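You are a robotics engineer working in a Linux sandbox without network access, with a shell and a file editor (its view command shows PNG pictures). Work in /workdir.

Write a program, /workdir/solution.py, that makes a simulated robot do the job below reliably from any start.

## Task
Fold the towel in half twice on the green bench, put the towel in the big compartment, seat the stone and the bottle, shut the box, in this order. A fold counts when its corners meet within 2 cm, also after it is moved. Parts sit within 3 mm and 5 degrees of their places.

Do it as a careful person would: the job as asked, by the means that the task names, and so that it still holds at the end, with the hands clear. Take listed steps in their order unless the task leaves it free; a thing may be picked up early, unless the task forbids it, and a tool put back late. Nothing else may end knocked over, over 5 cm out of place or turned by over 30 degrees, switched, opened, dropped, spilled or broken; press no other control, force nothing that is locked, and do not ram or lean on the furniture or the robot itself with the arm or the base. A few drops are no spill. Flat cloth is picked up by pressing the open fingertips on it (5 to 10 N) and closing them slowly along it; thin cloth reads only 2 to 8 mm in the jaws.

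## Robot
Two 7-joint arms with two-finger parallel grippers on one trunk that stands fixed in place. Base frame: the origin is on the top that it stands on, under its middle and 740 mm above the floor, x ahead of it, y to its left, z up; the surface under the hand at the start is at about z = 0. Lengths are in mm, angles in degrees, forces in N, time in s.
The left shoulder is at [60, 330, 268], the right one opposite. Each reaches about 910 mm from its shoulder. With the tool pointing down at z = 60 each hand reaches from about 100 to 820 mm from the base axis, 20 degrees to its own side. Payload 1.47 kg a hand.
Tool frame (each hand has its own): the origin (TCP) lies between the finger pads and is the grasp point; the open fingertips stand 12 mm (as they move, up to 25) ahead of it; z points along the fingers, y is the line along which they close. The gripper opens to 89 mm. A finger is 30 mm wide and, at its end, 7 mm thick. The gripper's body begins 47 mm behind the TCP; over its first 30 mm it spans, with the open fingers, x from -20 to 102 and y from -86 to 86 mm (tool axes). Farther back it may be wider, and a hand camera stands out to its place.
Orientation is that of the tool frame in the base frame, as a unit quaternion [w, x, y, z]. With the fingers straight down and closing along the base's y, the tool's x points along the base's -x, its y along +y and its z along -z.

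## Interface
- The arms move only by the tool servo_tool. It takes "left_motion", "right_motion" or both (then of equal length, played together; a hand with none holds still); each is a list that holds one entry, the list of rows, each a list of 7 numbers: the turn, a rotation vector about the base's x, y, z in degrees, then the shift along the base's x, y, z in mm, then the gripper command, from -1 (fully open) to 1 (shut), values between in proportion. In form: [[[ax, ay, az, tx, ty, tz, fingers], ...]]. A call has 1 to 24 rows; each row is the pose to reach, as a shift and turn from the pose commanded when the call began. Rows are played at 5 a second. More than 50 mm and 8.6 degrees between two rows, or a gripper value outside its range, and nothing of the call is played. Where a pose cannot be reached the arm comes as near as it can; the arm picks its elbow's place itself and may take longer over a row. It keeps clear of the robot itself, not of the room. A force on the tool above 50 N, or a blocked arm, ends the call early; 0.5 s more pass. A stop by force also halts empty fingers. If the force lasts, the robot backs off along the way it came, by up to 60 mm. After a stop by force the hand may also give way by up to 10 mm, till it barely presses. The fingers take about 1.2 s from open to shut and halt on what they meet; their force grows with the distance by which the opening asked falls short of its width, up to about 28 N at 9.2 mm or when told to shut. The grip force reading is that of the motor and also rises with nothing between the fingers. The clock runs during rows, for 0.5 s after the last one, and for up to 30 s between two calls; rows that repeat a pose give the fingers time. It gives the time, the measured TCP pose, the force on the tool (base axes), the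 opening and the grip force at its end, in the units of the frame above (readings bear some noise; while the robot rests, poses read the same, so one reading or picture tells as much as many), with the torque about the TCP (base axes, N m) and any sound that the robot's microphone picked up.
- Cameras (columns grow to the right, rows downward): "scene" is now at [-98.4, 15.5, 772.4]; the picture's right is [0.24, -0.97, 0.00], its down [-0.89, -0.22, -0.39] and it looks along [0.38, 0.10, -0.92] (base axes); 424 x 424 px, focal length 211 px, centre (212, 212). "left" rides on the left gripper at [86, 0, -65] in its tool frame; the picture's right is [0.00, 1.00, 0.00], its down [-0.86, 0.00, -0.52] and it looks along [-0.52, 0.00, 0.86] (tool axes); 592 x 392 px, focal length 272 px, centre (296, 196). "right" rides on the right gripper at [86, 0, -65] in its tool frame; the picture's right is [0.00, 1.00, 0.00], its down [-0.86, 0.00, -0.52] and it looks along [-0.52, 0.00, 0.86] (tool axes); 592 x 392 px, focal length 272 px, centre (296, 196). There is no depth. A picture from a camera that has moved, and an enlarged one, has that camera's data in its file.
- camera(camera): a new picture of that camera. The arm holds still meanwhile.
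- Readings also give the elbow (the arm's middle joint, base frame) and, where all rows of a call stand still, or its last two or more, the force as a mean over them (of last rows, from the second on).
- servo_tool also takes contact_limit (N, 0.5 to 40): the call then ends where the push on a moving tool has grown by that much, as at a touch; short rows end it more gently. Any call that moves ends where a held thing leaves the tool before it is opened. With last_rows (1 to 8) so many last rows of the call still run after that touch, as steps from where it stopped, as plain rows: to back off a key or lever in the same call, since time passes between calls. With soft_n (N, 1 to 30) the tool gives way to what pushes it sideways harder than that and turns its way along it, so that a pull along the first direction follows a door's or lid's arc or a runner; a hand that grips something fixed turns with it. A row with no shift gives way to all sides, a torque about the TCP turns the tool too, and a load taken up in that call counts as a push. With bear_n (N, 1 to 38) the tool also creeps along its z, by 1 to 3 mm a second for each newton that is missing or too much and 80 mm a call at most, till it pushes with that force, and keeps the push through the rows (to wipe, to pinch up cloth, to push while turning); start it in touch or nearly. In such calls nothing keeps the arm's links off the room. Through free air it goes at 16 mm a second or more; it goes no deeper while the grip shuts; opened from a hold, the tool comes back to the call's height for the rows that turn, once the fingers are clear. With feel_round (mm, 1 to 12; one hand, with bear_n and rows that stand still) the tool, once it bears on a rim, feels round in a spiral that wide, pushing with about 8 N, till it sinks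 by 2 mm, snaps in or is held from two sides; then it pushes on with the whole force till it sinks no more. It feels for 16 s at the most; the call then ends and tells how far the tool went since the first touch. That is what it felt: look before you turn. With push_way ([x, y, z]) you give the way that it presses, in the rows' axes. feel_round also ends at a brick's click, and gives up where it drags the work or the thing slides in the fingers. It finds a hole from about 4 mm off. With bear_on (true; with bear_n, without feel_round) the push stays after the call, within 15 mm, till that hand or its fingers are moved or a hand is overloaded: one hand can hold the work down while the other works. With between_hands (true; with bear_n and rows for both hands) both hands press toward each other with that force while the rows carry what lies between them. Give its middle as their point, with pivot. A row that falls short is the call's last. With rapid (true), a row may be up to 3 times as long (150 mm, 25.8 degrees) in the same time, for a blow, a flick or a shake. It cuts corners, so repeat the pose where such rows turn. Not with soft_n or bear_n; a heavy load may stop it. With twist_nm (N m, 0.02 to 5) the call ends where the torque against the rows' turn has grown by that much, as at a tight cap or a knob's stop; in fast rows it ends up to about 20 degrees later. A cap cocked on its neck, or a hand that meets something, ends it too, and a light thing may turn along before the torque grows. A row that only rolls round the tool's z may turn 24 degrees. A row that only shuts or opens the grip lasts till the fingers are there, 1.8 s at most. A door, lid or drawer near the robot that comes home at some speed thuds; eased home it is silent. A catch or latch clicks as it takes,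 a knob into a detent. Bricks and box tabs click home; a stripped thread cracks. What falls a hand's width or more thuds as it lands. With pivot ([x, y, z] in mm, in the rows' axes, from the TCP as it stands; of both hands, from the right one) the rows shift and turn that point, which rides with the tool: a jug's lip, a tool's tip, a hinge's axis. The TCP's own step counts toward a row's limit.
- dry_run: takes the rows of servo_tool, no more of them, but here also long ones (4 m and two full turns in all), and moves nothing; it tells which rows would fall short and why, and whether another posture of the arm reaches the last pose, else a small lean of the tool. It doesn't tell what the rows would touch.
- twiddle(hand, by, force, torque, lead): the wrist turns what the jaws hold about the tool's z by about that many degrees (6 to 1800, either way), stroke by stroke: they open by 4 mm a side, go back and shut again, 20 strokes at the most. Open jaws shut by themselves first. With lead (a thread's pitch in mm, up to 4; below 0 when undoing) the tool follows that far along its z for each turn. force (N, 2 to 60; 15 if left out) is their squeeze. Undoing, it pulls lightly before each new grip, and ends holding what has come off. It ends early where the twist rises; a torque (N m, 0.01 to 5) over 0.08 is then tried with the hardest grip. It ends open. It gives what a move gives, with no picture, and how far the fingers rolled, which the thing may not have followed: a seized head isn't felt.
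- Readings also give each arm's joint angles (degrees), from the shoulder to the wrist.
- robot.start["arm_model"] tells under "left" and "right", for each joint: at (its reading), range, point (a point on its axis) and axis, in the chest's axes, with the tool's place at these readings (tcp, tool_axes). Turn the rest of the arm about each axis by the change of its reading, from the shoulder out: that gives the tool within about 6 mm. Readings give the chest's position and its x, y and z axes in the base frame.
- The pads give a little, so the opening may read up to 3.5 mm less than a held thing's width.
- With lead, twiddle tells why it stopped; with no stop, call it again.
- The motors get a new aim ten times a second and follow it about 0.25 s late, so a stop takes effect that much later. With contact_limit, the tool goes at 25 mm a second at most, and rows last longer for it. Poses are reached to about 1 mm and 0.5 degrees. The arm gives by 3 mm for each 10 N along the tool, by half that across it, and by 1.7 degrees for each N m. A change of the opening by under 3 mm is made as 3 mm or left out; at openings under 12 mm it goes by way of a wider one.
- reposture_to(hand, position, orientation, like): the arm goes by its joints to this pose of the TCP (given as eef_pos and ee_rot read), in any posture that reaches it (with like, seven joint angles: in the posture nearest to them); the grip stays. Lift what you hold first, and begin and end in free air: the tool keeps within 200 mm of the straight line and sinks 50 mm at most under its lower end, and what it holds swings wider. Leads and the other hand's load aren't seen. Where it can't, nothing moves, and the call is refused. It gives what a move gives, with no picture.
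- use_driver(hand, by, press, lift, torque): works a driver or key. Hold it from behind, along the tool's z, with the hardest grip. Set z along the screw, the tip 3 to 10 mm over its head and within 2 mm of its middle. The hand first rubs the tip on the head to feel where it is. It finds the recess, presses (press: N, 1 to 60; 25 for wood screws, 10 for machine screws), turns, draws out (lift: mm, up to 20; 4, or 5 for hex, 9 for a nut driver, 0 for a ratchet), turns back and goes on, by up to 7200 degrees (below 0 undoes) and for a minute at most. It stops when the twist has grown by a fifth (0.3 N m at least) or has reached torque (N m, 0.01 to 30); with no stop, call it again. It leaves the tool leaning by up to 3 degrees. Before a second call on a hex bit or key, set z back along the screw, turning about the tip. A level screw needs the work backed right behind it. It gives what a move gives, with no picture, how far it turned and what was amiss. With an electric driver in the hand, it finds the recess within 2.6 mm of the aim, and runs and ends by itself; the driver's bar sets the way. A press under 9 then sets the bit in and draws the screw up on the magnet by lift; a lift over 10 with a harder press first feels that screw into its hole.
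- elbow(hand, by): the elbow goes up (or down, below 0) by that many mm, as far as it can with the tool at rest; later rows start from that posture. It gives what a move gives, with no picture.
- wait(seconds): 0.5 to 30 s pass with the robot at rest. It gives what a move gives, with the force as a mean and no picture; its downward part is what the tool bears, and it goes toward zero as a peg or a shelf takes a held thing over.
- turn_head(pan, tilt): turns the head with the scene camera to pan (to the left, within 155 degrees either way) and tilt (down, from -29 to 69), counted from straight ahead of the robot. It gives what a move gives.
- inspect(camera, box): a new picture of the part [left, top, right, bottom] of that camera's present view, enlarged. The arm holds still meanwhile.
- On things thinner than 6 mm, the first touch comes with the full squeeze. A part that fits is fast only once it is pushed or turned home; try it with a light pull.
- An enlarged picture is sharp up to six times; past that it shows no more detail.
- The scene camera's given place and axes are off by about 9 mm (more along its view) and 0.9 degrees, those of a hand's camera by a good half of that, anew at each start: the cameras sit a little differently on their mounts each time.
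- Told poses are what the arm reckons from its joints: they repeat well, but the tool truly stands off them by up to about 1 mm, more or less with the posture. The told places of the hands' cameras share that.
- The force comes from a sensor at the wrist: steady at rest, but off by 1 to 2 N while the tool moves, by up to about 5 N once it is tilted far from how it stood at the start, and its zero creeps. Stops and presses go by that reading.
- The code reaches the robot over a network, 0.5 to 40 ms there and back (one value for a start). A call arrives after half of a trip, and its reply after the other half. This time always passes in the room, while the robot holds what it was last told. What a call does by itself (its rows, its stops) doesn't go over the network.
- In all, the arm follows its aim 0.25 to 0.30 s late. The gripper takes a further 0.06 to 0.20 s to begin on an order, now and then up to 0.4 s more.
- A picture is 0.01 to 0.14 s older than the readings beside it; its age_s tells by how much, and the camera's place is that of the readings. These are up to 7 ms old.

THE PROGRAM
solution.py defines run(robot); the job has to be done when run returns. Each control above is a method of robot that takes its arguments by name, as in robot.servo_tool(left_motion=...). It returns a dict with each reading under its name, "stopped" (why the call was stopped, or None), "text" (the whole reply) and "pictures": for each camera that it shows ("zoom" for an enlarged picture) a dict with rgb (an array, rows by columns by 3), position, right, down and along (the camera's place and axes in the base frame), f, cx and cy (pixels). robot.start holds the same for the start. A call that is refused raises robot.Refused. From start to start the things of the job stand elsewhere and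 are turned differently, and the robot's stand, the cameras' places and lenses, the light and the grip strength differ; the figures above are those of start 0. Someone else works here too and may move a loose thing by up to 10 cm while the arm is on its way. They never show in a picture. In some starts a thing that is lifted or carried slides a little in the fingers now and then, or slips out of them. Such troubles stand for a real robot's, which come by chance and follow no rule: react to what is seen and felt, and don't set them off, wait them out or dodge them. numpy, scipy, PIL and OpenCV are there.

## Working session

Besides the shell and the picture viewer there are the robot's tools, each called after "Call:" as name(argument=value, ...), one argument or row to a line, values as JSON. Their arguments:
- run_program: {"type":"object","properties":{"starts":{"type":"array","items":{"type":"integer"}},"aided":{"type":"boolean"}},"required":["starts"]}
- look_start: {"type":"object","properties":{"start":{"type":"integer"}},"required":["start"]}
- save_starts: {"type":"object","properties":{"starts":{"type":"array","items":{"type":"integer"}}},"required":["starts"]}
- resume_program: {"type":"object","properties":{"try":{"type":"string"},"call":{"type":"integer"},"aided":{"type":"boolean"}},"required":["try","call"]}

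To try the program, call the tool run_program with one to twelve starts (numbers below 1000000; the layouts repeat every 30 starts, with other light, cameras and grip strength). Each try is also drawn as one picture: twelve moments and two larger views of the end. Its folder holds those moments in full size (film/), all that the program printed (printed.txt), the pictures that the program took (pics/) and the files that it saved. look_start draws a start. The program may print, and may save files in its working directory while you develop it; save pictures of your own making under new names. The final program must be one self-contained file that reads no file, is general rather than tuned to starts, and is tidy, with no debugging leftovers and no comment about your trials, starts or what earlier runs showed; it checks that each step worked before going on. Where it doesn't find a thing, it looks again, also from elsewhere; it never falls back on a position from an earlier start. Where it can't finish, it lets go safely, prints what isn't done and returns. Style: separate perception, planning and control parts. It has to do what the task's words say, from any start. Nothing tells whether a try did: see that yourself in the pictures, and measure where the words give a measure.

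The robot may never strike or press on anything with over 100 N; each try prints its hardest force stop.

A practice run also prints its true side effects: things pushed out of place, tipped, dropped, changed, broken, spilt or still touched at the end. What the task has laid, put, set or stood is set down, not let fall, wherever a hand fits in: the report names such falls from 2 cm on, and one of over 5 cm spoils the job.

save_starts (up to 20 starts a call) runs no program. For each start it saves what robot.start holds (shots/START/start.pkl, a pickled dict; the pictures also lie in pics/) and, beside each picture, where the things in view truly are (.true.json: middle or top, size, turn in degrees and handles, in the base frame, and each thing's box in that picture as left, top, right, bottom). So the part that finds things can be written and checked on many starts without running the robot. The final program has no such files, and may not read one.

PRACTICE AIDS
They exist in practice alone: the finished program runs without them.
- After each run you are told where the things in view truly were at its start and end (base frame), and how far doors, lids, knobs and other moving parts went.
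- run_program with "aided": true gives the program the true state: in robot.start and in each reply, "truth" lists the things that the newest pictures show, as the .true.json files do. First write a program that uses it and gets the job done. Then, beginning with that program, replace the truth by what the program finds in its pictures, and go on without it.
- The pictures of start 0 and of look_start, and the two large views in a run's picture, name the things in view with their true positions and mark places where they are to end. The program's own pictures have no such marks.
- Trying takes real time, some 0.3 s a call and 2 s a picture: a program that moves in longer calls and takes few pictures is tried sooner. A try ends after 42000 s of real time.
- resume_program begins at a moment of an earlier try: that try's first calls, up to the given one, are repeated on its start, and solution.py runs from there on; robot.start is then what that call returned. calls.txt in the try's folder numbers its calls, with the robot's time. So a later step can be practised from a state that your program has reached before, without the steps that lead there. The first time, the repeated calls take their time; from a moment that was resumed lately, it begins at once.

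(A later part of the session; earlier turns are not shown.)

```bash
cd /workdir && cat src/i_parts.py dev/tail.py dev/rigid.py dev/views.py dev/ed.py dev/logs.sh dev/fake.py dev/truth.py
```

```text
class Packer:
    """Handles the stone, the bottle and the lid."""

    def __init__(self, place):
        self.place, self.arms, self.eyes = place, place.arms, place.eyes
        self.hand = self.name = self.hold = self.width = self.first_fit = None

    @property
    def held(self):
        return Thing(self.name, self.arms.pose(self.hand).then(self.hold))

    @property
    def holding(self):
        return self.name is not None and -4.0 < self.arms.width(self.hand) - self.width < 3.0

    def _check_grip(self):
        if not self.holding:
            raise Trouble(f"the {self.name} is not in the fingers")

    def _approach(self, name, plan):
        """Takes a hand over a thing till a look from there bears out where it is. Returns the carry."""
        place = self.place
        for _ in range(4):
            before = place.things[name]
            carry = plan(before)
            if carry is None:
                raise Trouble(f"no hand gets at the {name}")
            place.rest(other(carry.hand))
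            place.rise(carry.hand)
            self.arms.grip({carry.hand: min(carry.width + FINGER_ROOM, FULL_OPENING)})
            place.travel(carry.hand, before.pose.then(carry.grip).shifted(HOVER[name] * UP))
            if before.floor > 0:
                return carry
            if not place.recognise(self.eyes.look(carry.hand), before):
                place.measure(name)
            elif norm(place.things[name].centre - before.centre) < 8 and (
                    abs(wrap(place.things[name].yaw - before.yaw)) < 8 or name == "bottle" and before.upright):
                if name == "bottle" and before.upright:
                    place.things[name].pose.axes = before.pose.axes
                return carry
        raise Trouble(f"the {name} is not seen clearly from above")

    def _take(self, name, plan):
        """Takes a thing as `plan(thing)` says and brings it over its goal, which is returned."""
        arms, carry = self.arms, self._approach(name, plan)
        hand, thing = carry.hand, self.place.things[name]
        arms.settle(hand, thing.pose.then(carry.grip).shifted(42.0 * UP))
        arms.shift(hand, -42.0 * UP, step=6.0, contact_limit=6.0)
        if arms.pose(hand).point[2] - thing.pose.then(carry.grip).point[2] > 8.0:
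            raise Trouble(f"the fingers met something beside the {name}")
        self.hand, self.name, self.width = hand, name, carry.width
        self.hold = carry.grip.inverse()
        arms.grip({hand: 0.0})
        self.hold.point[[0, 2]] = arms.pose(hand).inward(thing.pose.point)[[0, 2]]
        self._check_grip()
        self.first_fit = fit_held(self.eyes.look(hand), arms.pose(hand), self.held)
        arms.shift(hand, HOVER[name] * UP, step=20.0)
        self._check_grip()
        self.place.travel(hand, carry.goal.then(carry.grip).shifted(HOVER[name] * UP), self.held)
        return carry.goal

    def _look_at_hold(self):
        """Takes into account how the thing has slid in the fingers. Returns the picture."""
        self._check_grip()
        view, tool = self.eyes.look(self.hand), self.arms.pose(self.hand)
        slide = fit_held(view, tool, self.held, self.first_fit) - self.first_fit
        across_view = np.cross(slide[:3], unit(tool.inward(view.pose.point) - self.hold.point))
        if norm(across_view) > 0.7 or norm(slide[:3]) > 3.0 or norm(slide[3:]) > (0.6 if self.name == "lid" else 2.5):
            note("SLID", slide)
            self.hold = slid(self.hold, slide)
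        return view

    def _height_over(self, goal):
        self._check_grip()
        return self.held.pose.point[2] - goal.point[2]

    def _poise(self, goal, height):
        self.arms.settle(self.hand, goal.then(self.hold.inverse()).shifted(height * UP))

    def _lower(self, goal, beyond=6.0):
        """Brings the thing straight down towards `goal` till it touches."""
        self.arms.shift(self.hand, -(self._height_over(goal) + beyond) * UP, step=3.0, contact_limit=4.0)

    def _aim_at_pocket(self, goal):
        """Looks at the box from where the hand is. Returns the goal, moved as the box is seen to lie, or None."""
        known, view = self.place.things["box"], self._look_at_hold()
        box = known if self.name == "lid" else fit_pocket(view, known, self.held)
        if box is None:
            return None
        note("box again", box.centre - known.centre, box.yaw - known.yaw)
        self.place.things["box"] = box
        return box.pose.then(known.pose.inverse().then(goal))

    def _press_home(self, goal):
        """Feels for the seat if the thing bears on its rim, and presses it all the way down."""
        arms, hand = self.arms, self.hand
        rim = (HULLS["box"][:, 2].max() if self.name == "lid" else INSERT_TOP) - goal.point[2]
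        for pushes_left in (2, 1, 0):
            height = self._height_over(goal)
            note("high", height, arms.force(hand), self.held.pose.point - goal.point)
            if height < (1.0 if pushes_left else 2.5):
                return
            if height > rim + 2.5 or not pushes_left:
                raise Trouble(f"the {self.name} does not go into its place")
            way = {"feel_round": 4.0} if height > rim - 3.0 and pushes_left == 2 else {"soft_n": 1.5}
            arms.play({hand: [arms.aim[hand]] * 8}, bear_n=10.0, push_way=[0.0, 0.0, -1.0], **way)

    def _let_go(self):
        arms, hand, thing = self.arms, self.hand, self.held
        rest = standing if thing.upright or thing.name != "bottle" else lying
        self.place.things[self.name] = Thing(self.name, rest(thing.centre, thing.yaw, max(thing.floor, 0.0) * self.holding))
        self.name = None
        arms.grip({hand: min(arms.width(hand) + 9.0, FULL_OPENING)})
        arms.shift(hand, np.clip(190.0 - arms.aim[hand].point[2], 1.0, HOVER[thing.name]) * UP, step=30.0)

    def _set_down(self, goal):
        self._look_at_hold()
        self._poise(goal, 36.0)
        self._lower(goal, 15.0)
        self._let_go()

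    def free_hand(self):
        """After a mishap: sets down on a free spot what is still held, or else notes where it was lost."""
        place, arms, hand = self.place, self.arms, self.hand
        for _ in range(3):
            if not self.holding:
                break
            try:
                arms.shift(hand, max(HOVER[self.name] + 10 - self.held.floor, 1.0) * UP, step=20.0)
                grip = self.hold.inverse()
                carries = (best_goal(self.name, hand, grip, self.width, goals, costs, place.room)
                           for goals, costs in handy_poses(self.held, place.things["box"], place.room))
                goal = next((carry.goal for carry in carries if carry), place.things[self.name].pose)
                place.travel(hand, goal.then(grip).shifted(HOVER[self.name] * UP), self.held)
                self._set_down(goal)
            except Trouble:
                continue
        if self.holding:
            self._lower(standing(self.held.centre, 0.0))
        if self.name:
            self._let_go()

    def _sits(self, name):
        """Whether a look from above shows the thing in its seat."""
        box = self.place.things["box"]
        seat = Thing(name, seat_poses(name, box)[0])
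        view = self.place.look_at(at_height(box.centre, 40.0))
        if name == "lid":
            lid, support = fit_thing([view], "shut box", (*box.centre, box.yaw))
            return support > 0.8 and looks_right(view, Thing(name, lid.pose.at(seat.floor)))
        if self.place.recognise(view, box):
            seat = Thing(name, seat_poses(name, self.place.things["box"])[0])
        top = HULLS[name][HULLS[name][:, 2] == HULLS[name][:, 2].max()]
        shares = [share_of(view, "stone" if name == "stone" else "towel", seat.pose.outward(top * [part, part, 1])) for part in (0.3, 0.6)]
        return min(shares) > 0.7

    def put_aside(self, name, plan):
        """Moves a thing to the spot that `plan(thing)` finds for it."""
        try:
            self._set_down(self._take(name, plan))
        finally:
            self.free_hand()

    def seat(self, name):
        """One try at taking a thing from where it lies into its place in the box."""
        place = self.place

        def to_seat(thing):
            return plan_seating(thing, place.things["box"], place.room)

        for _ in range(3):
            if to_seat(place.measure(name)):
                break
            self.put_aside(name, lambda thing: plan_relay(thing, place.things["box"], place.room))
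        place.measure("box")
        try:
            goal = self._aim_at_pocket(self._take(name, to_seat))
            if goal is None:
                raise Trouble("the box is not where it was")
            self._poise(goal, 36.0)
            goal = self._aim_at_pocket(goal) or goal
            self._poise(goal, 20.0)
            self._lower(goal)
            self._press_home(goal)
            self._let_go()
        finally:
            self.free_hand()
        if not self._sits(name):
            raise Trouble(f"the {name} is not seen in its place")
import sys, time, pickle, traceback, functools
np.set_printoptions(precision=1, suppress=True, linewidth=220)
_S = dict(t0=time.time(), truth={}, n=0, place=None, calls=0)
def note(*a):
    p = _S['place']
    with open('log.txt', 'a') as f: print(f"[{_S['calls']} {p.arms.reply['time'] if p else 0:.0f}s]", *[round(float(x), 2) if isinstance(x, (float, np.floating)) else x for x in a], file=f)
class Spy:
    def __init__(s, r): s.r = r; s.start = r.start; s.Refused = r.Refused
    def __getattr__(s, k):
        def call(**kw):
            _S['calls'] += 1
            out = getattr(s.r, k)(**kw)
            for t in out.get('truth') or []: _S['truth'][t['name']] = t
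            if out['stopped'] and 'as much as' not in out['stopped']: note('STOP', k, out['stopped'])
            for l in out['text'].split('\n'):
                if 'sound' in l or 'thud' in l or 'heard' in l: note('SOUND', l)
            if k in ('camera', 'inspect'):
                p = _S['place']; pic = list(out['pictures'].values())[0]; m = p.eyes.mounts[kw['camera']]
                pickle.dump(dict(pic=pic, cam=kw['camera'], mount=np.median(m, 0) if m else np.zeros(6), truth=out.get('truth'), tool={h: (p.arms.pose(h).point, p.arms.pose(h).axes, p.arms.width(h)) for h in HANDS}), open(f"v{_S['calls']:03d}.pkl", 'wb'))
                pk = _S.get('packer')
                if pk and pk.name and out.get('truth'):
                    t = [t for t in out['truth'] if t['name'] == NAMES[pk.name]]
                    if t:
                        t = t[0]; c = pk.held.pose.outward([0, 0, t['size'][2] / 2])
                        note('INHAND', pk.name, (np.array(t['centre']) - c) @ p.arms.pose(pk.hand).axes, 'yaw', 0 if pk.name == 'bottle' else wrap(t['yaw'] - pk.held.yaw, 180), 'tilt', t['tilt'], 'w', p.arms.width(pk.hand))
            return out
        return call
NAMES = {'box': 'cleaning kit box', 'lid': 'kit box lid', 'stone': 'oilstone', 'bottle': 'dropper bottle'}
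def brief(x):
    if isinstance(x, Thing): return f"{x.name}@{x.pose.point} {x.yaw:.1f}{'' if x.upright else ' lying'}"
    if isinstance(x, Carry): return f"carry {x.hand} to {x.goal.point} worth {x.worth:.0f}"
    if isinstance(x, (tuple, list)): return '(' + ','.join(brief(y) for y in x) + ')'
    if isinstance(x, (float, np.floating)): return f'{x:.2f}'
    if isinstance(x, (str, int, bool, np.bool_, np.ndarray)) or x is None: return str(x)
    return '.'
def trace(owner, name):
    f = owner[name] if isinstance(owner, dict) else getattr(owner, name)
    @functools.wraps(f)
    def g(*a, **k):
        t = time.process_time(); out = f(*a, **k); note(name, *[x for x in a if isinstance(x, str)], '->', brief(out), f'cpu {time.process_time()-t:.1f}'); return out
    owner.__setitem__(name, g) if isinstance(owner, dict) else setattr(owner, name, g)
def _init(s, *a):
    Exception.__init__(s, *a); note('TROUBLE', *a); _S.setdefault('troubles', []).append(str(a[0])[:60])
Trouble.__init__ = _init
for n in ('fit_held','plan_relay','locate_roughly'): trace(globals(), n)
trace(Workplace, 'measure'); trace(Packer, '_approach'); trace(Packer, '_sits')
def run(robot):
    place = _S['place'] = Workplace(Spy(robot))
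    try:
        t = [t for t in robot.start['truth'] if t['name'] == 'towel'][0]
        place.towel = type('T', (), dict(prism=bounding_rect(np.array(t['corners']), 30.)))
        place.survey(); note('bench', place.bench, place.wall, place.eyes.mounts['scene'], brief(list(place.things.values())))
        packer = _S['packer'] = Packer(place)
        for name in ('stone', 'bottle', 'lid'):
            for k in range(12):
                try: packer.seat(name); break
                except Trouble: pass
            else: raise Trouble('gave up')
        print('DONE', _S.get('troubles'))
    except Exception: note(traceback.format_exc()); print(traceback.format_exc()[-150:], _S.get('troubles'))
from truth import *
import pickle,glob,sys,os
np.set_printoptions(precision=2,suppress=True,linewidth=200)
def load(f):
    d=pickle.load(open(f,'rb')); v=View(d['pic'],d['mount']); v.d=d
    v.truth={t['name']:t for t in d['truth'] or []}
    v.tool={h:Pose(np.array(p),np.array(a)) for h,(p,a,w) in d['tool'].items()}; v.width={h:w for h,(p,a,w) in d['tool'].items()}
    v.cam=d['cam']; v.file=f
    return v
def run_views(r):
    return [load(f) for f in sorted(glob.glob(f'/workdir/runs/{r}/v*.pkl'))]
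def true_thing(v,n):
    t=v.truth.get(NAMES[n])
    return t and Thing(n,standing(t['centre'],t['yaw'],t['centre'][2]-t['size'][2]/2))
def save(ims,cols=3,out='/workdir/dev/m.png'):
    h=max(i.shape[0] for i in ims); w=max(i.shape[1] for i in ims)
    ims=[np.pad(i,((0,h-i.shape[0]),(0,w-i.shape[1]),(0,0))) for i in ims]
    while len(ims)%cols: ims.append(np.zeros_like(ims[0]))
    cv2.imwrite(out,np.vstack([np.hstack(ims[i:i+cols]) for i in range(0,len(ims),cols)])[...,::-1])
def sub(path, old, new):
    path='/workdir/src/'+path if '/' not in path else path
    s=open(path).read(); assert s.count(old)==1, (path, old[:60], s.count(old)); open(path,'w').write(s.replace(old,new))
def between(path, start, end, new):
    path='/workdir/src/'+path if '/' not in path else path
    s=open(path).read(); assert s.count(start)==1,(path,start,s.count(start)); i=s.index(start); j=s.index(end,i+1) if end else len(s)
    open(path,'w').write(s[:i]+new+s[j:])
#!/bin/bash
# logs.sh PATTERN [RUN]
cd /workdir; r=${2:-$(ls -d runs/*_start* | tail -1 | cut -c6-8)}
for d in $(ls -dv runs/${r}_start*); do echo "== ${d#runs/}"; grep -E "$1" $d/log.txt | cut -c1-${W:-200}; done
from truth import *
def room_of(s):
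    th=things_of(s); b=rect_of(th['green bench']); u=left_of(direction(b.yaw)); u=u*np.sign(u[0])
    things={n:Thing(n,standing(th[k]['centre'],th[k]['yaw'])) for n,k in NAMES.items() if k in th}
    return Room(b,[(b.centre+u*325,-u)] if b.centre[0]>235 else [(b.centre-u*325,u)],{n:t.prism for n,t in things.items()}),things
from lib import *
import json
def things_of(s):
    th={}
    for c in ['scene','left','right']:
        for t in json.load(open(f'/workdir/shots/{s}/pics/000_{c}.true.json'))['things']: th[t['name']]=t
    return th
def rect_of(t):
    if 'top' in t: return Rect(np.array(t['top'][:2]),t['yaw'],tuple(t['size']))
    return Rect(np.array(t['centre'][:2]),t['yaw'],tuple(t['size'][:2]),t['size'][2])
def which(robot):
    b=[t for t in robot.start['truth'] if t['name']=='green bench'][0]
    return min(range(20),key=lambda s:norm(np.subtract(things_of(s)['green bench']['top'],b['top'])))
NAMES={'box':'cleaning kit box','lid':'kit box lid','stone':'oilstone','bottle':'dropper bottle'}
def draw(v,things,k=1):
    im=cv2.resize(v.rgb.astype(np.uint8),None,fx=k,fy=k,interpolation=cv2.INTER_CUBIC)
    for t in things:
        for hull in [HULLS[t.name]]+([KNOB] if t.name=='lid' else []):
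            for a,b in ((v.project(t.pose.outward(silhouette(v,t.pose,hull)))+.5)*k-.5).clip(-9999,9999): cv2.line(im,tuple((a*16).astype(int)),tuple((b*16).astype(int)),(255,255,0),1,cv2.LINE_AA,4)
    return im
```

```bash
cd /workdir && cat dev/xl2.py dev/bite.py dev/feas.py; ls runs; ls runs/032_start19; cat shots/19/pics/000_scene.true.json | head -c 2500
```

```text
"""Experiment helpers on top of lib."""
from lib import *
import time,pickle,os
np.set_printoptions(precision=1,suppress=True,linewidth=200)
KNOWN=('time','left_','right_','chest','head','left joints','right joints')
class X(Arms):
    def __init__(s,r,start):
        super().__init__(r); s.n=0; s.t0=time.time()
        from truth import things_of,rect_of
        th=things_of(start); b=rect_of(th['green bench']); u=left_of(direction(b.yaw)); u=u*np.sign(u[0])
        s.room=Room(b,[(b.centre+u*325,-u)] if b.centre[0]>235 else [(b.centre-u*325,u)],{k:rect_of(t) for k,t in th.items() if k not in('towel','green bench')})
    def say(s,tag,hands=HANDS):
        print(f"[{tag}] t{s.reply['time']} real {time.time()-s.t0:.0f}",*[f"{h[0]}:{s.pose(h).point} F{s.force(h)} w{s.width(h)} g{s.reply[h+'_gripper_force']}" for h in hands],[l for l in s.reply['text'].split('\n') if not l.startswith(KNOWN)])
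    def look(s,cam,box=None):
        r=s.robot.inspect(camera=cam,box=box) if box else s.robot.camera(camera=cam)
        s.truth={t['name']:t for t in r.get('truth',[])}
        return View(cam,r['pictures']['zoom' if box else cam],np.zeros(6))
    def scene(s,c,half=260):
        if not hasattr(s,'sv'): s.sv=s.look('scene')
        px=s.sv.project(at_height(np.array(c)+half*np.array([[1,1],[1,-1],[-1,1],[-1,-1]]),0.)); lo,hi=px.min(0),px.max(0)
        m=(lo+hi)/2; h=(hi-lo).max()/2
        return s.look('scene',[int(m[0]-h),int(m[1]-h),int(m[0]+h),int(m[1]+h)])
    def towel(s,tag=''):
        t=s.truth.get('towel')
        if t: print('   towel',tag,t['own_corners'],'open',t['lies_open'],'top',t['top_z'],{k:v for k,v in t.items() if k not in ('name','centre','corners','own_corners','lies_open','top_z','box')}); return np.array(t['own_corners'])
    def travel(s,h,pose):
        q=upright_posture(h,pose); assert joint_slack(q)>0,(h,pose.point,pose.angles(),q)
        s.go(h,q)
    def go(s,h,q):
        g=lambda j:posture_gap(h,j,s.room,s.joints(other(h)),s.opening[h])
        assert g(q)>0,('goal gap',g(q))
        r=find_route(h,s.joints(h),q,g); assert r is not None
        for j in r: s.reposture(h,j)
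    def standby(s,h): s.go(h,resting_posture(h))
    def above(s,h,xy,z=380,pitch=20,yaw=None):
        for yw in ([yaw] if yaw is not None else heading(np.array(xy)-SHOULDER[h][:2])+np.array([180,140,220,100,260])):
            A=tool_axes(yw,pitch); cam=A@[86,0,-65]; al=A@[-.518,0,.855]
            p=at_height(xy,0.)-al*(z/-al[2])-cam
            q=upright_posture(h,Pose(p,A))
            if joint_slack(q)>3 and room_gap(h,q,s.room.walls)>15: break
        s.travel(h,Pose(p,A)); return s.look(h)
    def pinch_pose(s,xy,yaw,lean=0,w=40,roll=0):
        A=tool_axes(yaw,lean,roll); return Pose(at_height(xy,15*abs(np.sin(np.radians(lean))))-A[:,2]*tip_length(w),A)
    def pinch(s,goals,w=40,force=7,n=5,hover=True):
        if hover:
            for h,p in goals.items(): s.travel(h,p.shifted(UP*75))
        for h in goals: s.opening[h]=w
        s.move({h:p.shifted(UP*9) for h,p in goals.items()},step=20,settle=2)
        for h,p in goals.items():
            s.move({h:p.shifted(-UP*4)},step=5,contact_limit=3)
            s.play({h:[s.aim[h]]*(n+3)},{h:np.r_[w,np.linspace(w,0,n+1),0]},bear_n=force); s.say('pinch',[h])
            s.shift(h,UP*3)
    def carry(s,fn,n,settle=0):
        P=[fn(u) for u in np.r_[np.arange(1,n+1)/n,np.ones(settle)]]
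        s.play({h:[p[h] for p in P] for h in P[0]})
def outline(view,centre,half=330,z=1.5):
    g=Grid(centre,half,1.0); m=g.show(view,view.material('towel'),z)>0.5
    m=cv2.morphologyEx(m.astype(np.uint8),cv2.MORPH_CLOSE,np.ones((3,3),np.uint8))
    c=max(cv2.findContours(m,cv2.RETR_EXTERNAL,cv2.CHAIN_APPROX_NONE)[0],key=cv2.contourArea)[:,0]
    p=ndimage.gaussian_filter1d(g.place(c),1.5,axis=0,mode='wrap')
    if (p[:,0]*np.roll(p[:,1],-1)-p[:,1]*np.roll(p[:,0],-1)).sum()<0: p=p[::-1]
    return p
def edges_at(p,c,n=60):
    i=norm(p-c[:2]).argmin(); k=np.arange(-15,16); j=(i+k)%len(p)
    sc=norm(p[j]-(p[(j+20)%len(p)]+p[(j-20)%len(p)])/2); i=j[sc.argmax()]
    return p[i],unit(p[(i+n)%len(p)]-p[i]),unit(p[(i-n)%len(p)]-p[i]),i
def yaw_cam(d): return heading(-np.asarray(d))
def pair(m,a,sep,lean):
    u=direction(a); U=at_height(u,0.)
    return {'left':Pose(np.array(m)+U*sep/2,tool_axes(yaw_cam(u),lean)),'right':Pose(np.array(m)-U*sep/2,tool_axes(yaw_cam(-u),lean))}
def pair_to(x,m,a,sep,lean,step=35,settle=0):
    l,r=x.aim['left'].point,x.aim['right'].point; m0=(l+r)/2; a0=heading(l-r); s0=norm((l-r)[:2]); l0=x.aim['left'].angles()[1]; m=np.array(m,float)
    n=int(max(1,np.ceil((norm(m-m0)+abs(np.radians(a-a0))*sep/2+abs(sep-s0)/2)/step),np.ceil(abs(a-a0)/7),np.ceil(abs(lean-l0)/5)))
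    x.carry(lambda u:pair(m0+(m-m0)*u,a0+(a-a0)*u,s0+(sep-s0)*u,l0+(lean-l0)*u),n,settle)
def spread(K,pairs): return [round(float(norm((K[a]-K[b])[:2]))) for a,b in pairs]
def fold_path(p0,p1,z1,peak,n):
    u=np.arange(1,n+1)/n; s=(1-np.cos(np.pi*u))/2*0.6+0.4*u
    return [at_height(p0[:2]+(p1[:2]-p0[:2])*a,p0[2]+(z1-p0[2])*a+peak*np.sin(np.pi*b)) for a,b in zip(s,u)],s
def pinch2(x,goals,w=44,force=8,n=7,hover=True):
    if hover:
        for h,p in goals.items(): x.travel(h,p.shifted(UP*70))
    for h in goals: x.opening[h]=w
    x.move({h:p.shifted(UP*6) for h,p in goals.items()},step=20,settle=1)
    x.play({h:[x.aim[h]]*(n+5) for h in goals},{h:np.r_[w,w,w,np.linspace(w,0,n+1),0] for h in goals},bear_n=force); x.say('pinch2')
    x.move({h:x.aim[h].shifted(UP*4) for h in goals},settle=1); x.say('up')
def both(x,shifts,**k):
    A=dict(x.aim); return x.play({h:[A[h].shifted(s) for s in shifts] for h in HANDS},**k)
def poly(pts,step):
    pts=np.array(pts,float); L=np.r_[0,np.cumsum(norm(np.diff(pts,axis=0)))]; n=int(np.ceil(L[-1]/step)); t=np.arange(1,n+1)/n*L[-1]
    return np.stack([np.interp(t,L,pts[:,i]) for i in range(pts.shape[1])],1)
def mid(x): return (x.aim['left'].point+x.aim['right'].point)/2
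def via(x,pts,step=30,settle=0):
    m=mid(x); P=list(poly([m]+list(pts),step)-m); both(x,P+P[-1:]*settle)
def spread3(K,pairs): return [(K[a]-K[b]) for a,b in pairs]
from xl2 import *
def trial(robot,w,inset,roll,force,n,across=False,rollend=None):
    x=X(robot,19); x.room.things.pop('dropper bottle'); h='right'
    v=x.look(h); K=x.towel()
    b=unit([-0.085,-1]); u=unit([-1,0.085]); d=unit(b+u); A=K.mean(0)[:2]
    g=A+d*inset; c=-1; yaw=heading(d)-90*c
    pinch2(x,{h:x.pinch_pose(g,yaw,0,w,roll*c)},w=w,n=n,force=force); x.look(h); K=x.towel(); 
    rel=lambda K:print(np.c_[(K[:,:2]-x.pose(h).point[:2])@np.c_[d,left_of(d)],K[:,2]-x.pose(h).point[2]+25].round().tolist())
    rel(K)
    def T(s,z,roll=0):
        ax=tool_axes(yaw,0,roll*c); return Pose(at_height(g+d*s,float(z))-25*ax[:,2],ax)
    x.play({h:[T(*p) for p in poly([(0,5),(25,80),(90,220)],25)]}); x.look(h); K=x.towel(); rel(K); x.say('hang',[h])
    x.play({h:[T(*p) for p in poly([(90,220),(190,170),(130,125),(70,65),(40,8)],20)]}); x.look(h); 
    x.grip({h:30}); x.shift(h,UP*100,step=25); x.look(h); K=x.towel(); print((K-K.mean(0)).round().tolist())
from truth import *
import time
def jaw_pose(places, facing, jaw, key):
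    hand,offset,side,lean=jaw; along,height,tilt=key
    axes = tool_axes(facing - 90*side, -lean, side*tilt)
    tips = at_height(places + along*direction(facing) + offset*left_of(direction(facing)), height + 15*np.sin(np.radians(lean)))
    return Pose(tips - 24.3*axes[...,2], axes)
def stroke_margin(room,places,facing,jaws,keys):
    m=np.full(len(places),99.); last=None
    for key in keys:
        live=m>0; q={}
        for jaw in jaws:
            pl,fa=places[live],facing[live]; best=np.full(len(pl),-99.); J=np.full((len(pl),7),np.nan)
            for tilt in key[2]:
                k=np.where(best<20)[0]
                p=jaw_pose(pl[k],fa[k],jaw,(*key[:2],tilt)); j=upright_posture(jaw[0],p)
                mm=np.min([joint_slack(j)*3,np.nan_to_num(j[:,3]-30,nan=-9)*2,room_gap(jaw[0],j,room.walls),things_gap(p,20,room.things.values())],0)
                up=mm>best[k]; best[k[up]]=mm[up]; J[k[up]]=j[up]
            q[jaw[0]]=J; m[live]=np.minimum(m[live],best)
        if len(jaws)==2: m[live]=np.minimum(m[live],arms_gap(q['left'],q['right'])*3+15)
        w=np.zeros((len(places),len(jaws))); w[live]=np.stack([j[:,6] for j in q.values()],1)
        if last is not None: m[np.abs(w-last).max(1)>120]=-1
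        last=w
    return m
ANY=[0,20,-20,40,-40]; LAND=[-25,0]
def free_map(room):
    g=Grid([330,0],np.array([420,800]),8.); P=g.points
    return g,np.min([-room.bench.distance(P)]+[t.distance(P) for t in list(room.things.values())+FEET],0)
def sheet_margin(fm,places,facing,al,ac):
    L=Rect(np.array([np.mean(al),np.mean(ac)]),0,(np.ptp(al),np.ptp(ac))).lattice(45); d=direction(facing)[:,None]
    return fm[0].read(fm[1],places[:,None]+L[:,:1]*d+L[:,1:]*left_of(d),-99).min(1)
S=np.array(list(itertools.product(range(0,680,20),range(-480,481,20),range(0,360,15))),float); PL,FA=S[:,:2],S[:,2]
def pair(hands,offs,leans): return [(hands[0],offs[0],1,leans[0]),(hands[1],offs[1],-1,leans[1])]
def cls(places,facing,hands):
    th=wrap(facing+(90 if hands[0]=='left' else -90)-90)+90
    return np.where(th<heading(places-SHOULDER['right'][:2]),0,np.where(th>heading(places-SHOULDER['left'][:2])+180,2,1))
def fold2(room,pl,fa):
    best=np.full(len(pl),-99.); d=direction(fa)
    for e in (1,-1):
        p2=pl+left_of(d)*152*e; f2=fa-90*e   # origin at the open corner
        for hands in (HANDS,HANDS[::-1]):
            jaws=pair(hands,(-48,-136),(0,22)) if e>0 else pair(hands,(136,48),(22,0))
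            best=np.maximum(best,stroke_margin(room,p2,f2,jaws,[(15,3,[0]),(140,100,ANY),(255,10,LAND)]))
    return best
if __name__=='__main__':
  for s in range(20):
    th=things_of(s); b=rect_of(th['green bench']); u=left_of(direction(b.yaw)); u=u*np.sign(u[0]); t0=time.time(); out=[]
    for keep in (('cleaning kit box','kit box lid'),('cleaning kit box',)):
        room=Room(b,[(b.centre+u*325,-u)] if b.centre[0]>235 else [(b.centre-u*325,u)],{k:rect_of(th[k]) for k in keep}); fm=free_map(room)
        F=np.full(3,-9.); Lm=np.full(3,-9.)
        m0=sheet_margin(fm,PL,FA,(-180,10),(-155,155)); ok=m0>0; pl,fa=PL[ok],FA[ok]
        for hands in (HANDS,HANDS[::-1]):
            m=np.minimum(m0[ok],stroke_margin(room,pl,fa,pair(hands,(102,-102),(0,0)),[(40,285,ANY),(-215,115,ANY),(-35,7,LAND)])); k=m>0
            m=np.minimum(m[k],fold2(room,pl[k],fa[k])); c=cls(pl[k],fa[k],hands)
            for i in range(3): F[i]=max(F[i],m[c==i].max(initial=-9))
        for e in (1,-1):   # corner on the left (1) or right of the hold; origin at the corner
            m0=sheet_margin(fm,PL,FA,(-20,290),(10*e,-220*e)); ok=m0>0; pl,fa=PL[ok],FA[ok]
            for hands in (HANDS,HANDS[::-1]):
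                m=np.minimum(m0[ok],stroke_margin(room,pl,fa,pair(hands,sorted((-40*e,-130*e))[::-1],(12,12)),[(375,335,ANY),(190,170,ANY),(0,6,[0,20,-20])])); k=m>0
                for h2 in (HANDS,HANDS[::-1]):
                    p2=pl[k]+direction(fa[k])*125; f2=fa[k]-90*e
                    m2=np.minimum(m[k],stroke_margin(room,p2,f2,pair(h2,(102,-102),(0,0)),[(15,3,[0]),(100,285,ANY)])); c=cls(p2,f2,h2)
                    for i in range(3): Lm[i]=max(Lm[i],m2[c==i].max(initial=-9))
        out.append(f'fold {F.round()} lay {Lm.round()}')
    print(s,*out,f'{time.time()-t0:.1f}')
002_start1
003_start0
004_start0
005_start0
006_start4
007_start4
008_start0
009_start0
010_start7
011_start19
012_start19
013_start19
014_start19
015_start19
016_start19
017_start19
018_start19
019_start19
020_start19
021_start19
022_start19
023_start19
024_start19
025_start19
026_start19
027_start19
028_start19
029_start19
030_start19
031_start19
032_start19
033_start0
033_start13
033_start3
034_start0
034_start2
034_start4
034_start5
035_start1
035_start10
035_start11
035_start12
035_start13
035_start14
035_start17
035_start19
035_start3
035_start6
035_start7
035_start8
036_start17
036_start19
037_start1
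037_start10
037_start11
037_start13
037_start17
037_start19
037_start7
037_start8
calls.txt
film
film.png
pics
printed.txt
solution.py
{"time_s": 0.0, "things": [{"name": "towel", "centre": [291.0, -171.0, 14.0], "corners": [[391.0, -210.0, 1.0], [372.0, -79.0, 1.0], [230.0, -106.0, 17.0], [252.0, -272.0, 1.0]], "top_z": 54.0, "own_corners": [[273.0, -173.0, 1.0], [237.0, -217.0, 13.0], [243.0, -240.0, 10.0], [372.0, -79.0, 1.0]], "lies_open": 0.3, "box": [195, 154, 248, 194]}, {"name": "green bench", "top": [314.0, -164.0, 0.0], "size": [1190.0, 690.0], "yaw": -87.0}, {"name": "cleaning kit box", "centre": [255.0, -574.0, 31.0], "size": [202.0, 264.0, 62.0], "yaw": -89.0, "tilt": 0, "foot_top_z": [0.0, 62.0], "box": [283, 131, 361, 183]}, {"name": "oilstone", "centre": [37.0, 219.0, 13.0], "size": [75.0, 25.0, 25.0], "yaw": 171.0, "tilt": 0, "foot_top_z": [0.0, 25.0], "box": [134, 254, 143, 277]}, {"name": "dropper bottle", "centre": [377.0, -21.0, 23.0], "size": [28.0, 28.0, 45.0], "yaw": -50.0, "tilt": 0, "foot_top_z": [0.0, 45.0], "box": [177, 162, 185, 172]}, {"name": "kit box lid", "centre": [258.0, 199.0, 20.0], "size": [202.0, 264.0, 39.0], "yaw": 176.0, "tilt": 0, "foot_top_z": [0.0, 39.0], "box": [98, 179, 171, 240]}]}
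```

```bash
cd /workdir && for r in 019 020 021 022 023 024; do echo "=== $r"; cat runs/${r}_start19/solution.py | cut -c1-260; echo ---; grep -v '^\[' runs/${r}_start19/printed.txt | cut -c1-220 | tail -12; done
```

```text
=== 019
import sys; sys.path.insert(0,'/workdir/dev')
from xl2 import *
def run(robot):
    x=X(robot,19); x.opening={'left':0,'right':0}
    u=unit((x.aim['left'].point-x.aim['right'].point)[:2]); d=-left_of(u); o=mid(x)[:2]-u*8+d*15
    x.aim['left'].point[2]=x.aim['right'].point[2]
    S=lambda s,h:at_height(o+d*s,h+25.)
    via(x,[S(60,120),S(60,240),S(20,285),S(0,285)],35,settle=2); x.scene([400,-220],330); x.towel(); x.say('hang')
    via(x,[S(25,265),S(215,115)],20); x.scene([400,-220]); x.look('right'); K=x.towel()
    via(x,[S(165,108),S(100,80)],22); x.look('right'); x.look('left'); K=x.towel()
    t=(K[0]+K[3])[:2]/2; s=(K[0,:2]-o)@d+18
    via(x,[S(s+20,40),S(s,7)],18); x.look('right'); x.towel(); x.say('over')
    x.play({h:[x.aim[h].shifted(UP*z) for z in (0.3,0.6,1,1.3,1.6)] for h in HANDS},{h:56 for h in HANDS}); x.look('right'); x.towel(); x.say('open')
    x.move({h:x.aim[h].shifted(UP*70) for h in HANDS},step=15); x.look('right'); x.look('left'); K=x.towel(); print(spread3(K,[(1,0),(2,3)])); x.scene([400,-220])
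---
   towel  [[324.0, -351.0, 14.0], [277.0, -350.0, 285.0], [318.0, -49.0, 283.0], [351.0, -76.0, 17.0]] open 0.17 top 298.0 {}
   towel  [[279.0, -350.0, 1.0], [491.0, -379.0, 115.0], [531.0, -79.0, 113.0], [364.0, -82.0, 7.0]] open 0.71 top 129.0 {}
   towel  [[279.0, -350.0, 1.0], [376.0, -364.0, 80.0], [416.0, -63.0, 78.0], [364.0, -82.0, 7.0]] open 0.54 top 94.0 {}
   towel  [[278.0, -352.0, 1.0], [296.0, -353.0, 7.0], [336.0, -52.0, 5.0], [364.0, -80.0, 1.0]] open 0.47 top 21.0 {}
   towel  [[278.0, -352.0, 1.0], [290.0, -352.0, 3.0], [327.0, -50.0, 1.0], [369.0, -82.0, 1.0]] open 0.5 top 18.0 {}
   towel  [[278.0, -352.0, 1.0], [290.0, -352.0, 3.0], [327.0, -50.0, 1.0], [369.0, -82.0, 1.0]] open 0.5 top 18.0 {}
=== 020
import sys; sys.path.insert(0,'/workdir/dev')
from xl2 import *
def run(robot):
    x=X(robot,19); x.opening={'left':12,'right':12}
    u=unit((x.aim['left'].point-x.aim['right'].point)[:2]); d=-left_of(u); o=mid(x)[:2]
    x.aim['left'].point[2]=x.aim['right'].point[2]
    S=lambda s,h:at_height(o+d*s,h+25.)
    via(x,[S(-14,40)],10,settle=2); via(x,[S(-14,6)],20); x.look('right'); x.towel(); x.say('down')
    W=np.r_[12,12,12,np.linspace(12,50,5)[1:],50,50]
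    both(x,[at_height(d*(w-12)/2,0.) for w in W],openings={h:W for h in HANDS},bear_n=4); x.say('wiped'); x.look('right'); x.look('left'); x.towel()
    x.move({h:x.aim[h].shifted(UP*70) for h in HANDS},step=15); x.look('right'); x.look('left'); K=x.towel(); print(spread3(K,[(1,0),(2,3)]))
    x.wait(10); x.look('right'); K=x.towel()
---
   towel  [[530.0, -377.0, 1.0], [526.0, -366.0, 21.0], [548.0, -64.0, 14.0], [562.0, -78.0, 4.0]] open 0.5 top 21.0 {}
   towel  [[538.0, -378.0, 1.0], [552.0, -368.0, 1.0], [561.0, -66.0, 15.0], [565.0, -78.0, 8.0]] open 0.51 top 16.0 {}
   towel  [[537.0, -377.0, 1.0], [547.0, -368.0, 14.0], [561.0, -66.0, 15.0], [564.0, -78.0, 8.0]] open 0.51 top 16.0 {}
   towel  [[537.0, -377.0, 1.0], [547.0, -368.0, 14.0], [561.0, -66.0, 15.0], [564.0, -78.0, 8.0]] open 0.51 top 16.0 {}
=== 021
import sys; sys.path.insert(0,'/workdir/dev')
from xl2 import *
def run(robot):
    x=X(robot,19); x.room.things.pop('dropper bottle'); x.room.walls=[(p-n*10,n) for p,n in x.room.walls]
    v=x.look('left'); K=x.towel()
    # left takes the far corner with its camera inward is not possible; so drag the towel nearer first
    d=unit((K[0]-K[3])[:2]); u=left_of(d)
    x.opening={'left':0,'right':0}
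    x.aim['left'].point[2]=x.aim['right'].point[2]
    x.move({'left':x.aim['left'].shifted(at_height(-75*u+50*d,-40.)),'right':x.aim['right'].shifted(at_height(-75*u-50*d,-40.))},step=25,settle=2)
    x.move({h:x.aim[h].at(31.) for h in HANDS},step=15)
    both(x,[at_height(-u*s,0.) for s in (0,0,0,10,25,40,55,70,85,100)],bear_n=2.5); x.say('dragged')
    x.move({h:x.aim[h].at(150.) for h in HANDS}); v=x.look('left'); x.look('right'); K=x.towel(); print(spread3(K,[(1,0),(2,3)]))
---
   towel  [[537.0, -377.0, 1.0], [547.0, -368.0, 14.0], [561.0, -66.0, 15.0], [564.0, -78.0, 8.0]] open 0.51 top 16.0 {}
   towel  [[454.0, -370.0, 1.0], [456.0, -363.0, 14.0], [479.0, -62.0, 15.0], [483.0, -73.0, 9.0]] open 0.51 top 16.0 {}
=== 022
import sys; sys.path.insert(0,'/workdir/dev')
from xl2 import *
def run(robot):
    x=X(robot,19); x.room.things.pop('dropper bottle')
    v=x.look('left'); K=x.towel()
    p=outline(v,[400,-200],z=4.); F,_,_,_=edges_at(p,np.array([333,-43.])); print('fold corner',F)
    A=np.array([481,-64.]); d=unit((K[1]-K[2])[:2]); u=left_of(d); F=A-u*150
    G={'right':x.pinch_pose(F+15*u+14*d,yaw_cam(-u),-6,46),'left':x.pinch_pose(A-15*u+14*d,yaw_cam(u),-6,46)}
    x.move({'left':x.aim['left'].shifted([120,90,0])})
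    pinch2(x,G,w=46,n=4); x.look('right'); x.look('left'); K=x.towel()
    o=mid(x)[:2]-u*45+d*0
    x.aim['left'].point[2]=x.aim['right'].point[2]
    S=lambda s,h:at_height(o+d*s,h+25.)
    via(x,[S(60,120),S(60,240),S(20,285),S(0,285)],35,settle=2); x.scene([400,-150],330); x.look('left'); x.towel(); x.say('hang')
    via(x,[S(25,265),S(205,115)],20); x.look('left'); x.look('right'); K=x.towel()
    via(x,[S(165,108),S(100,80)],22); x.look('right'); x.look('left'); K=x.towel()
    t=(K[0]+K[1])[:2]/2; s=(t-o)@d+10; o=o+u*((t-(K[2]+K[3])[:2]/2)@u)
    via(x,[S(s+20,45),S(s,12)],18); x.look('left'); x.towel(); x.say('over')
    x.play({h:[x.aim[h].shifted(UP*z) for z in (0.3,0.6,1,1.3,1.6)] for h in HANDS},{h:56 for h in HANDS}); x.look('left'); x.towel(); x.say('open')
    x.move({h:x.aim[h].shifted(UP*70) for h in HANDS},step=15); x.look('right'); x.look('left'); K=x.towel(); print(K-K.mean(0))
---
   towel  [[454.0, -370.0, 1.0], [456.0, -363.0, 14.0], [479.0, -62.0, 15.0], [483.0, -73.0, 9.0]] open 0.51 top 16.0 {}
fold corner [336.2 -54.6]
   towel  [[449.0, -356.0, 1.0], [451.0, -349.0, 14.0], [467.0, -79.0, 22.0], [478.0, -79.0, 10.0]] open 0.46 top 22.0 {}
   towel  [[415.0, -61.0, 1.0], [408.0, -97.0, 5.0], [422.0, -73.0, 298.0], [433.0, -74.0, 285.0]] open 0.08 top 298.0 {}
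   towel  [[411.0, -74.0, 1.0], [425.0, -83.0, 1.0], [406.0, -278.0, 128.0], [418.0, -278.0, 116.0]] open 0.34 top 128.0 {}
   towel  [[411.0, -76.0, 1.0], [425.0, -83.0, 1.0], [413.0, -175.0, 93.0], [425.0, -175.0, 80.0]] open 0.28 top 93.0 {}
   towel  [[411.0, -76.0, 1.0], [419.0, -80.0, 1.0], [413.0, -90.0, 26.0], [425.0, -90.0, 11.0]] open 0.24 top 28.0 {}
   towel  [[410.0, -74.0, 1.0], [422.0, -85.0, 1.0], [424.0, -87.0, 23.0], [425.0, -90.0, 10.0]] open 0.26 top 25.0 {}
   towel  [[410.0, -74.0, 1.0], [422.0, -85.0, 1.0], [420.0, -87.0, 27.0], [424.0, -89.0, 12.0]] open 0.25 top 27.0 {}
 [ 3.  -1.2 -9.2]
 [ 1.  -3.2 16.8]
 [ 5.  -5.2  1.8]]
=== 023
import sys; sys.path.insert(0,'/workdir/dev')
from xl2 import *
def run(robot):
    x=X(robot,19); x.room.things.pop('dropper bottle')
    v=x.look('left'); K=x.towel(); h='right'
    x.standby('left')
    A=np.array([481,-62.]); d=unit((K[1]-K[2])[:2]); u=left_of(d)
    pinch2(x,{h:x.pinch_pose(A-62*u+14*d,yaw_cam(u),0,46)},w=46,n=4); x.look(h); K=x.towel()
    m=x.aim[h].point; L=((K[0]+K[1])[:2]/2-m[:2])@d; print('free',L)
    t=m[:2]+d*(L-(305-L)-4)
    P,s=fold_path(m,t,35,100,16); R=[x.aim[h].shifted(p-m) for p in P]
    x.play({h:R[:10]}); x.scene([400,-220]); x.look(h); x.towel(); x.say('mid')
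    x.play({h:R[10:]}); x.scene([400,-220]); x.look(h); x.towel(); x.say('over')
    x.grip({h:56}); x.look(h); K=x.towel(); x.say('open'); print(K-K.mean(0))
    x.move({h:x.aim[h].shifted(at_height(d*52,0.)).at(28.)},step=9); x.say('wipe'); x.look(h)
    x.move({h:x.aim[h].shifted(UP*70)},step=25); x.look(h); K=x.towel(); print(K-K.mean(0)); x.scene([400,-280],150)
---
   towel  [[457.0, -352.0, 1.0], [458.0, -345.0, 14.0], [449.0, -54.0, 35.0], [471.0, -59.0, 14.0]] open 0.49 top 35.0 {}
free 274.8181344498491
   towel  [[457.0, -352.0, 1.0], [458.0, -345.0, 14.0], [443.0, -206.0, 124.0], [484.0, -104.0, 1.0]] open 0.37 top 124.0 {}
   towel  [[457.0, -352.0, 1.0], [458.0, -345.0, 14.0], [434.0, -286.0, 36.0], [476.0, -141.0, 5.0]] open 0.32 top 36.0 {}
   towel  [[456.0, -352.0, 1.0], [461.0, -345.0, 11.0], [453.0, -350.0, 10.0], [477.0, -141.0, 6.0]] open 0.32 top 31.0 {}
 [ -0.8 -48.    4. ]
 [ -8.8 -53.    3. ]
 [ 15.2 156.   -1. ]]
   towel  [[455.0, -367.0, 1.0], [461.0, -360.0, 9.0], [450.0, -367.0, 5.0], [471.0, -157.0, 9.0]] open 0.32 top 27.0 {}
 [  1.8 -47.2   3. ]
 [ -9.2 -54.2  -1. ]
 [ 11.8 155.8   3. ]]
=== 024
import sys; sys.path.insert(0,'/workdir/dev')
from xl2 import *
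def run(robot):
    x=X(robot,19); x.room.things.pop('dropper bottle'); h='right'
    v=x.look('right'); K=x.towel(); d=unit((K[1]-K[2])[:2]); u=left_of(d)
    def test(g,w,roll,force,tag,n=4):
        p=x.pinch_pose(g,yaw_cam(u),0,w,roll); print(tag,'finger heights',p.outward([0,w/2,23]),p.outward([0,-w/2,23]))
        pinch2(x,{h:p},w=w,n=n,force=force); x.shift(h,UP*45,step=15); x.say(tag,[h]); x.look(h); K=x.towel(); x.scene(g,120)
        x.shift(h,-UP*42,step=15); x.grip({h:w+10}); x.shift(h,UP*60); x.look(h); K=x.towel('released'); print(spread3(K,[(1,0),(2,3)])); return K
    K=test(np.array([455,-367.])-62*u-33*d,50,0,9,'both on')
    A=(K[2]+K[3])[:2]/2-d*4
    K=test(A-62*u+14*d,50,3,9,'rolled')
---
   towel  [[454.0, -370.0, 1.0], [456.0, -363.0, 14.0], [479.0, -62.0, 15.0], [483.0, -73.0, 9.0]] open 0.51 top 16.0 {}
both on finger heights [ 393.8 -354.3   -0.5] [ 397.6 -304.4   -0.5]
   towel  [[463.0, -358.0, 1.0], [455.0, -354.0, 40.0], [478.0, -81.0, 16.0], [483.0, -89.0, 8.0]] open 0.47 top 63.0 {}
   towel released [[463.0, -367.0, 1.0], [455.0, -371.0, 10.0], [478.0, -81.0, 16.0], [483.0, -88.0, 8.0]] open 0.5 top 27.0 {}
rolled finger heights [ 416.  -114.7    0.9] [419.8 -64.9  -1.8]
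   towel  [[462.0, -358.0, 1.0], [457.0, -355.0, 13.0], [455.0, -86.0, 81.0], [461.0, -76.0, 37.0]] open 0.45 top 81.0 {}
   towel released [[462.0, -358.0, 1.0], [458.0, -356.0, 12.0], [474.0, -69.0, 31.0], [468.0, -83.0, 12.0]] open 0.48 top 31.0 {}
```

```bash
cd /workdir/dev && cat > tw0.py <<'E'
from views import *
ims=[]
for s in range(20):
    st=pickle.load(open(f'../shots/{s}/start.pkl','rb')); th=things_of(s); t=th['towel']
    K=np.array(t['own_corners']); print(s, t['centre'], 'top',t['top_z'],'open',t['lies_open'], K.round().astype(int).tolist())
    best=None
    for c in ('left','right','scene'):
        v=View(st['pictures'][c],np.zeros(6)); px=v.project(np.array(t['corners']))
        if v.holds(px,5).all(): best=v; break
    g=Grid(t['centre'],150,1.2); im=g.show(v,v.rgb,3.0).astype(np.uint8).copy()
    for i,k in enumerate(K):
        p=g.cells(v.on_plane(v.project(k),3.0)); cv2.circle(im,tuple(p.astype(int)),3,(255,255,0),-1); cv2.putText(im,f'{i}:{k[2]:.0f}',tuple(p.astype(int)),0,0.4,(255,255,255),1)
    cv2.putText(im,f'{s} {c}',(3,14),0,0.5,(255,255,255),1); ims.append(im)
save(ims,5)
E
python3 tw0.py
```

```text
0 [200.0, 112.0, 16.0] top 56.0 open 0.26 [[180, 106, 1], [164, 37, 12], [151, 84, 24], [236, 231, 1]]
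1 [238.0, -217.0, 16.0] top 58.0 open 0.28 [[220, -220, 1], [170, -253, 15], [188, -258, 22], [314, -128, 1]]
2 [263.0, -210.0, 16.0] top 54.0 open 0.28 [[285, -199, 1], [306, -176, 23], [284, -136, 14], [218, -295, 1]]
3 [317.0, -187.0, 16.0] top 60.0 open 0.29 [[339, -185, 1], [356, -121, 7], [337, -122, 7], [261, -284, 1]]
4 [258.0, -100.0, 17.0] top 61.0 open 0.26 [[274, -101, 1], [311, -44, 6], [302, -35, 6], [199, -192, 1]]
5 [252.0, 42.0, 18.0] top 59.0 open 0.26 [[270, 50, 1], [282, 113, 26], [289, 98, 42], [212, -70, 1]]
6 [362.0, -228.0, 15.0] top 51.0 open 0.28 [[379, -208, 1], [401, -161, 12], [402, -211, 26], [313, -344, 1]]
7 [245.0, 151.0, 14.0] top 51.0 open 0.29 [[224, 144, 1], [199, 108, 24], [198, 90, 19], [312, 257, 1]]
8 [220.0, -145.0, 15.0] top 51.0 open 0.28 [[241, -145, 1], [281, -96, 4], [270, -136, 23], [138, -231, 1]]
9 [295.0, -204.0, 19.0] top 67.0 open 0.28 [[319, -198, 1], [331, -134, 28], [317, -149, 35], [276, -322, 1]]
10 [313.0, -142.0, 18.0] top 59.0 open 0.26 [[331, -134, 1], [345, -89, 25], [344, -82, 29], [264, -241, 1]]
11 [198.0, -188.0, 17.0] top 59.0 open 0.25 [[172, -194, 1], [156, -264, 21], [151, -234, 22], [273, -93, 1]]
12 [312.0, -173.0, 17.0] top 51.0 open 0.27 [[333, -167, 1], [371, -119, 12], [370, -162, 26], [246, -274, 1]]
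13 [204.0, -130.0, 17.0] top 52.0 open 0.26 [[186, -134, 1], [167, -165, 19], [150, -185, 16], [255, -27, 1]]
14 [204.0, -149.0, 18.0] top 58.0 open 0.24 [[186, -159, 1], [185, -228, 18], [191, -217, 14], [250, -73, 1]]
15 [230.0, -130.0, 16.0] top 50.0 open 0.26 [[249, -126, 1], [281, -99, 27], [282, -97, 27], [157, -223, 1]]
16 [292.0, -169.0, 16.0] top 54.0 open 0.28 [[313, -167, 1], [352, -137, 18], [347, -132, 24], [219, -271, 1]]
17 [211.0, 126.0, 17.0] top 62.0 open 0.26 [[190, 114, 1], [176, 45, 30], [179, 72, 34], [273, 227, 1]]
18 [288.0, -200.0, 16.0] top 49.0 open 0.25 [[313, -198, 1], [343, -189, 24], [335, -154, 21], [227, -262, 1]]
19 [291.0, -171.0, 14.0] top 54.0 open 0.3 [[273, -173, 1], [237, -217, 13], [243, -240, 10], [372, -79, 1]]
```

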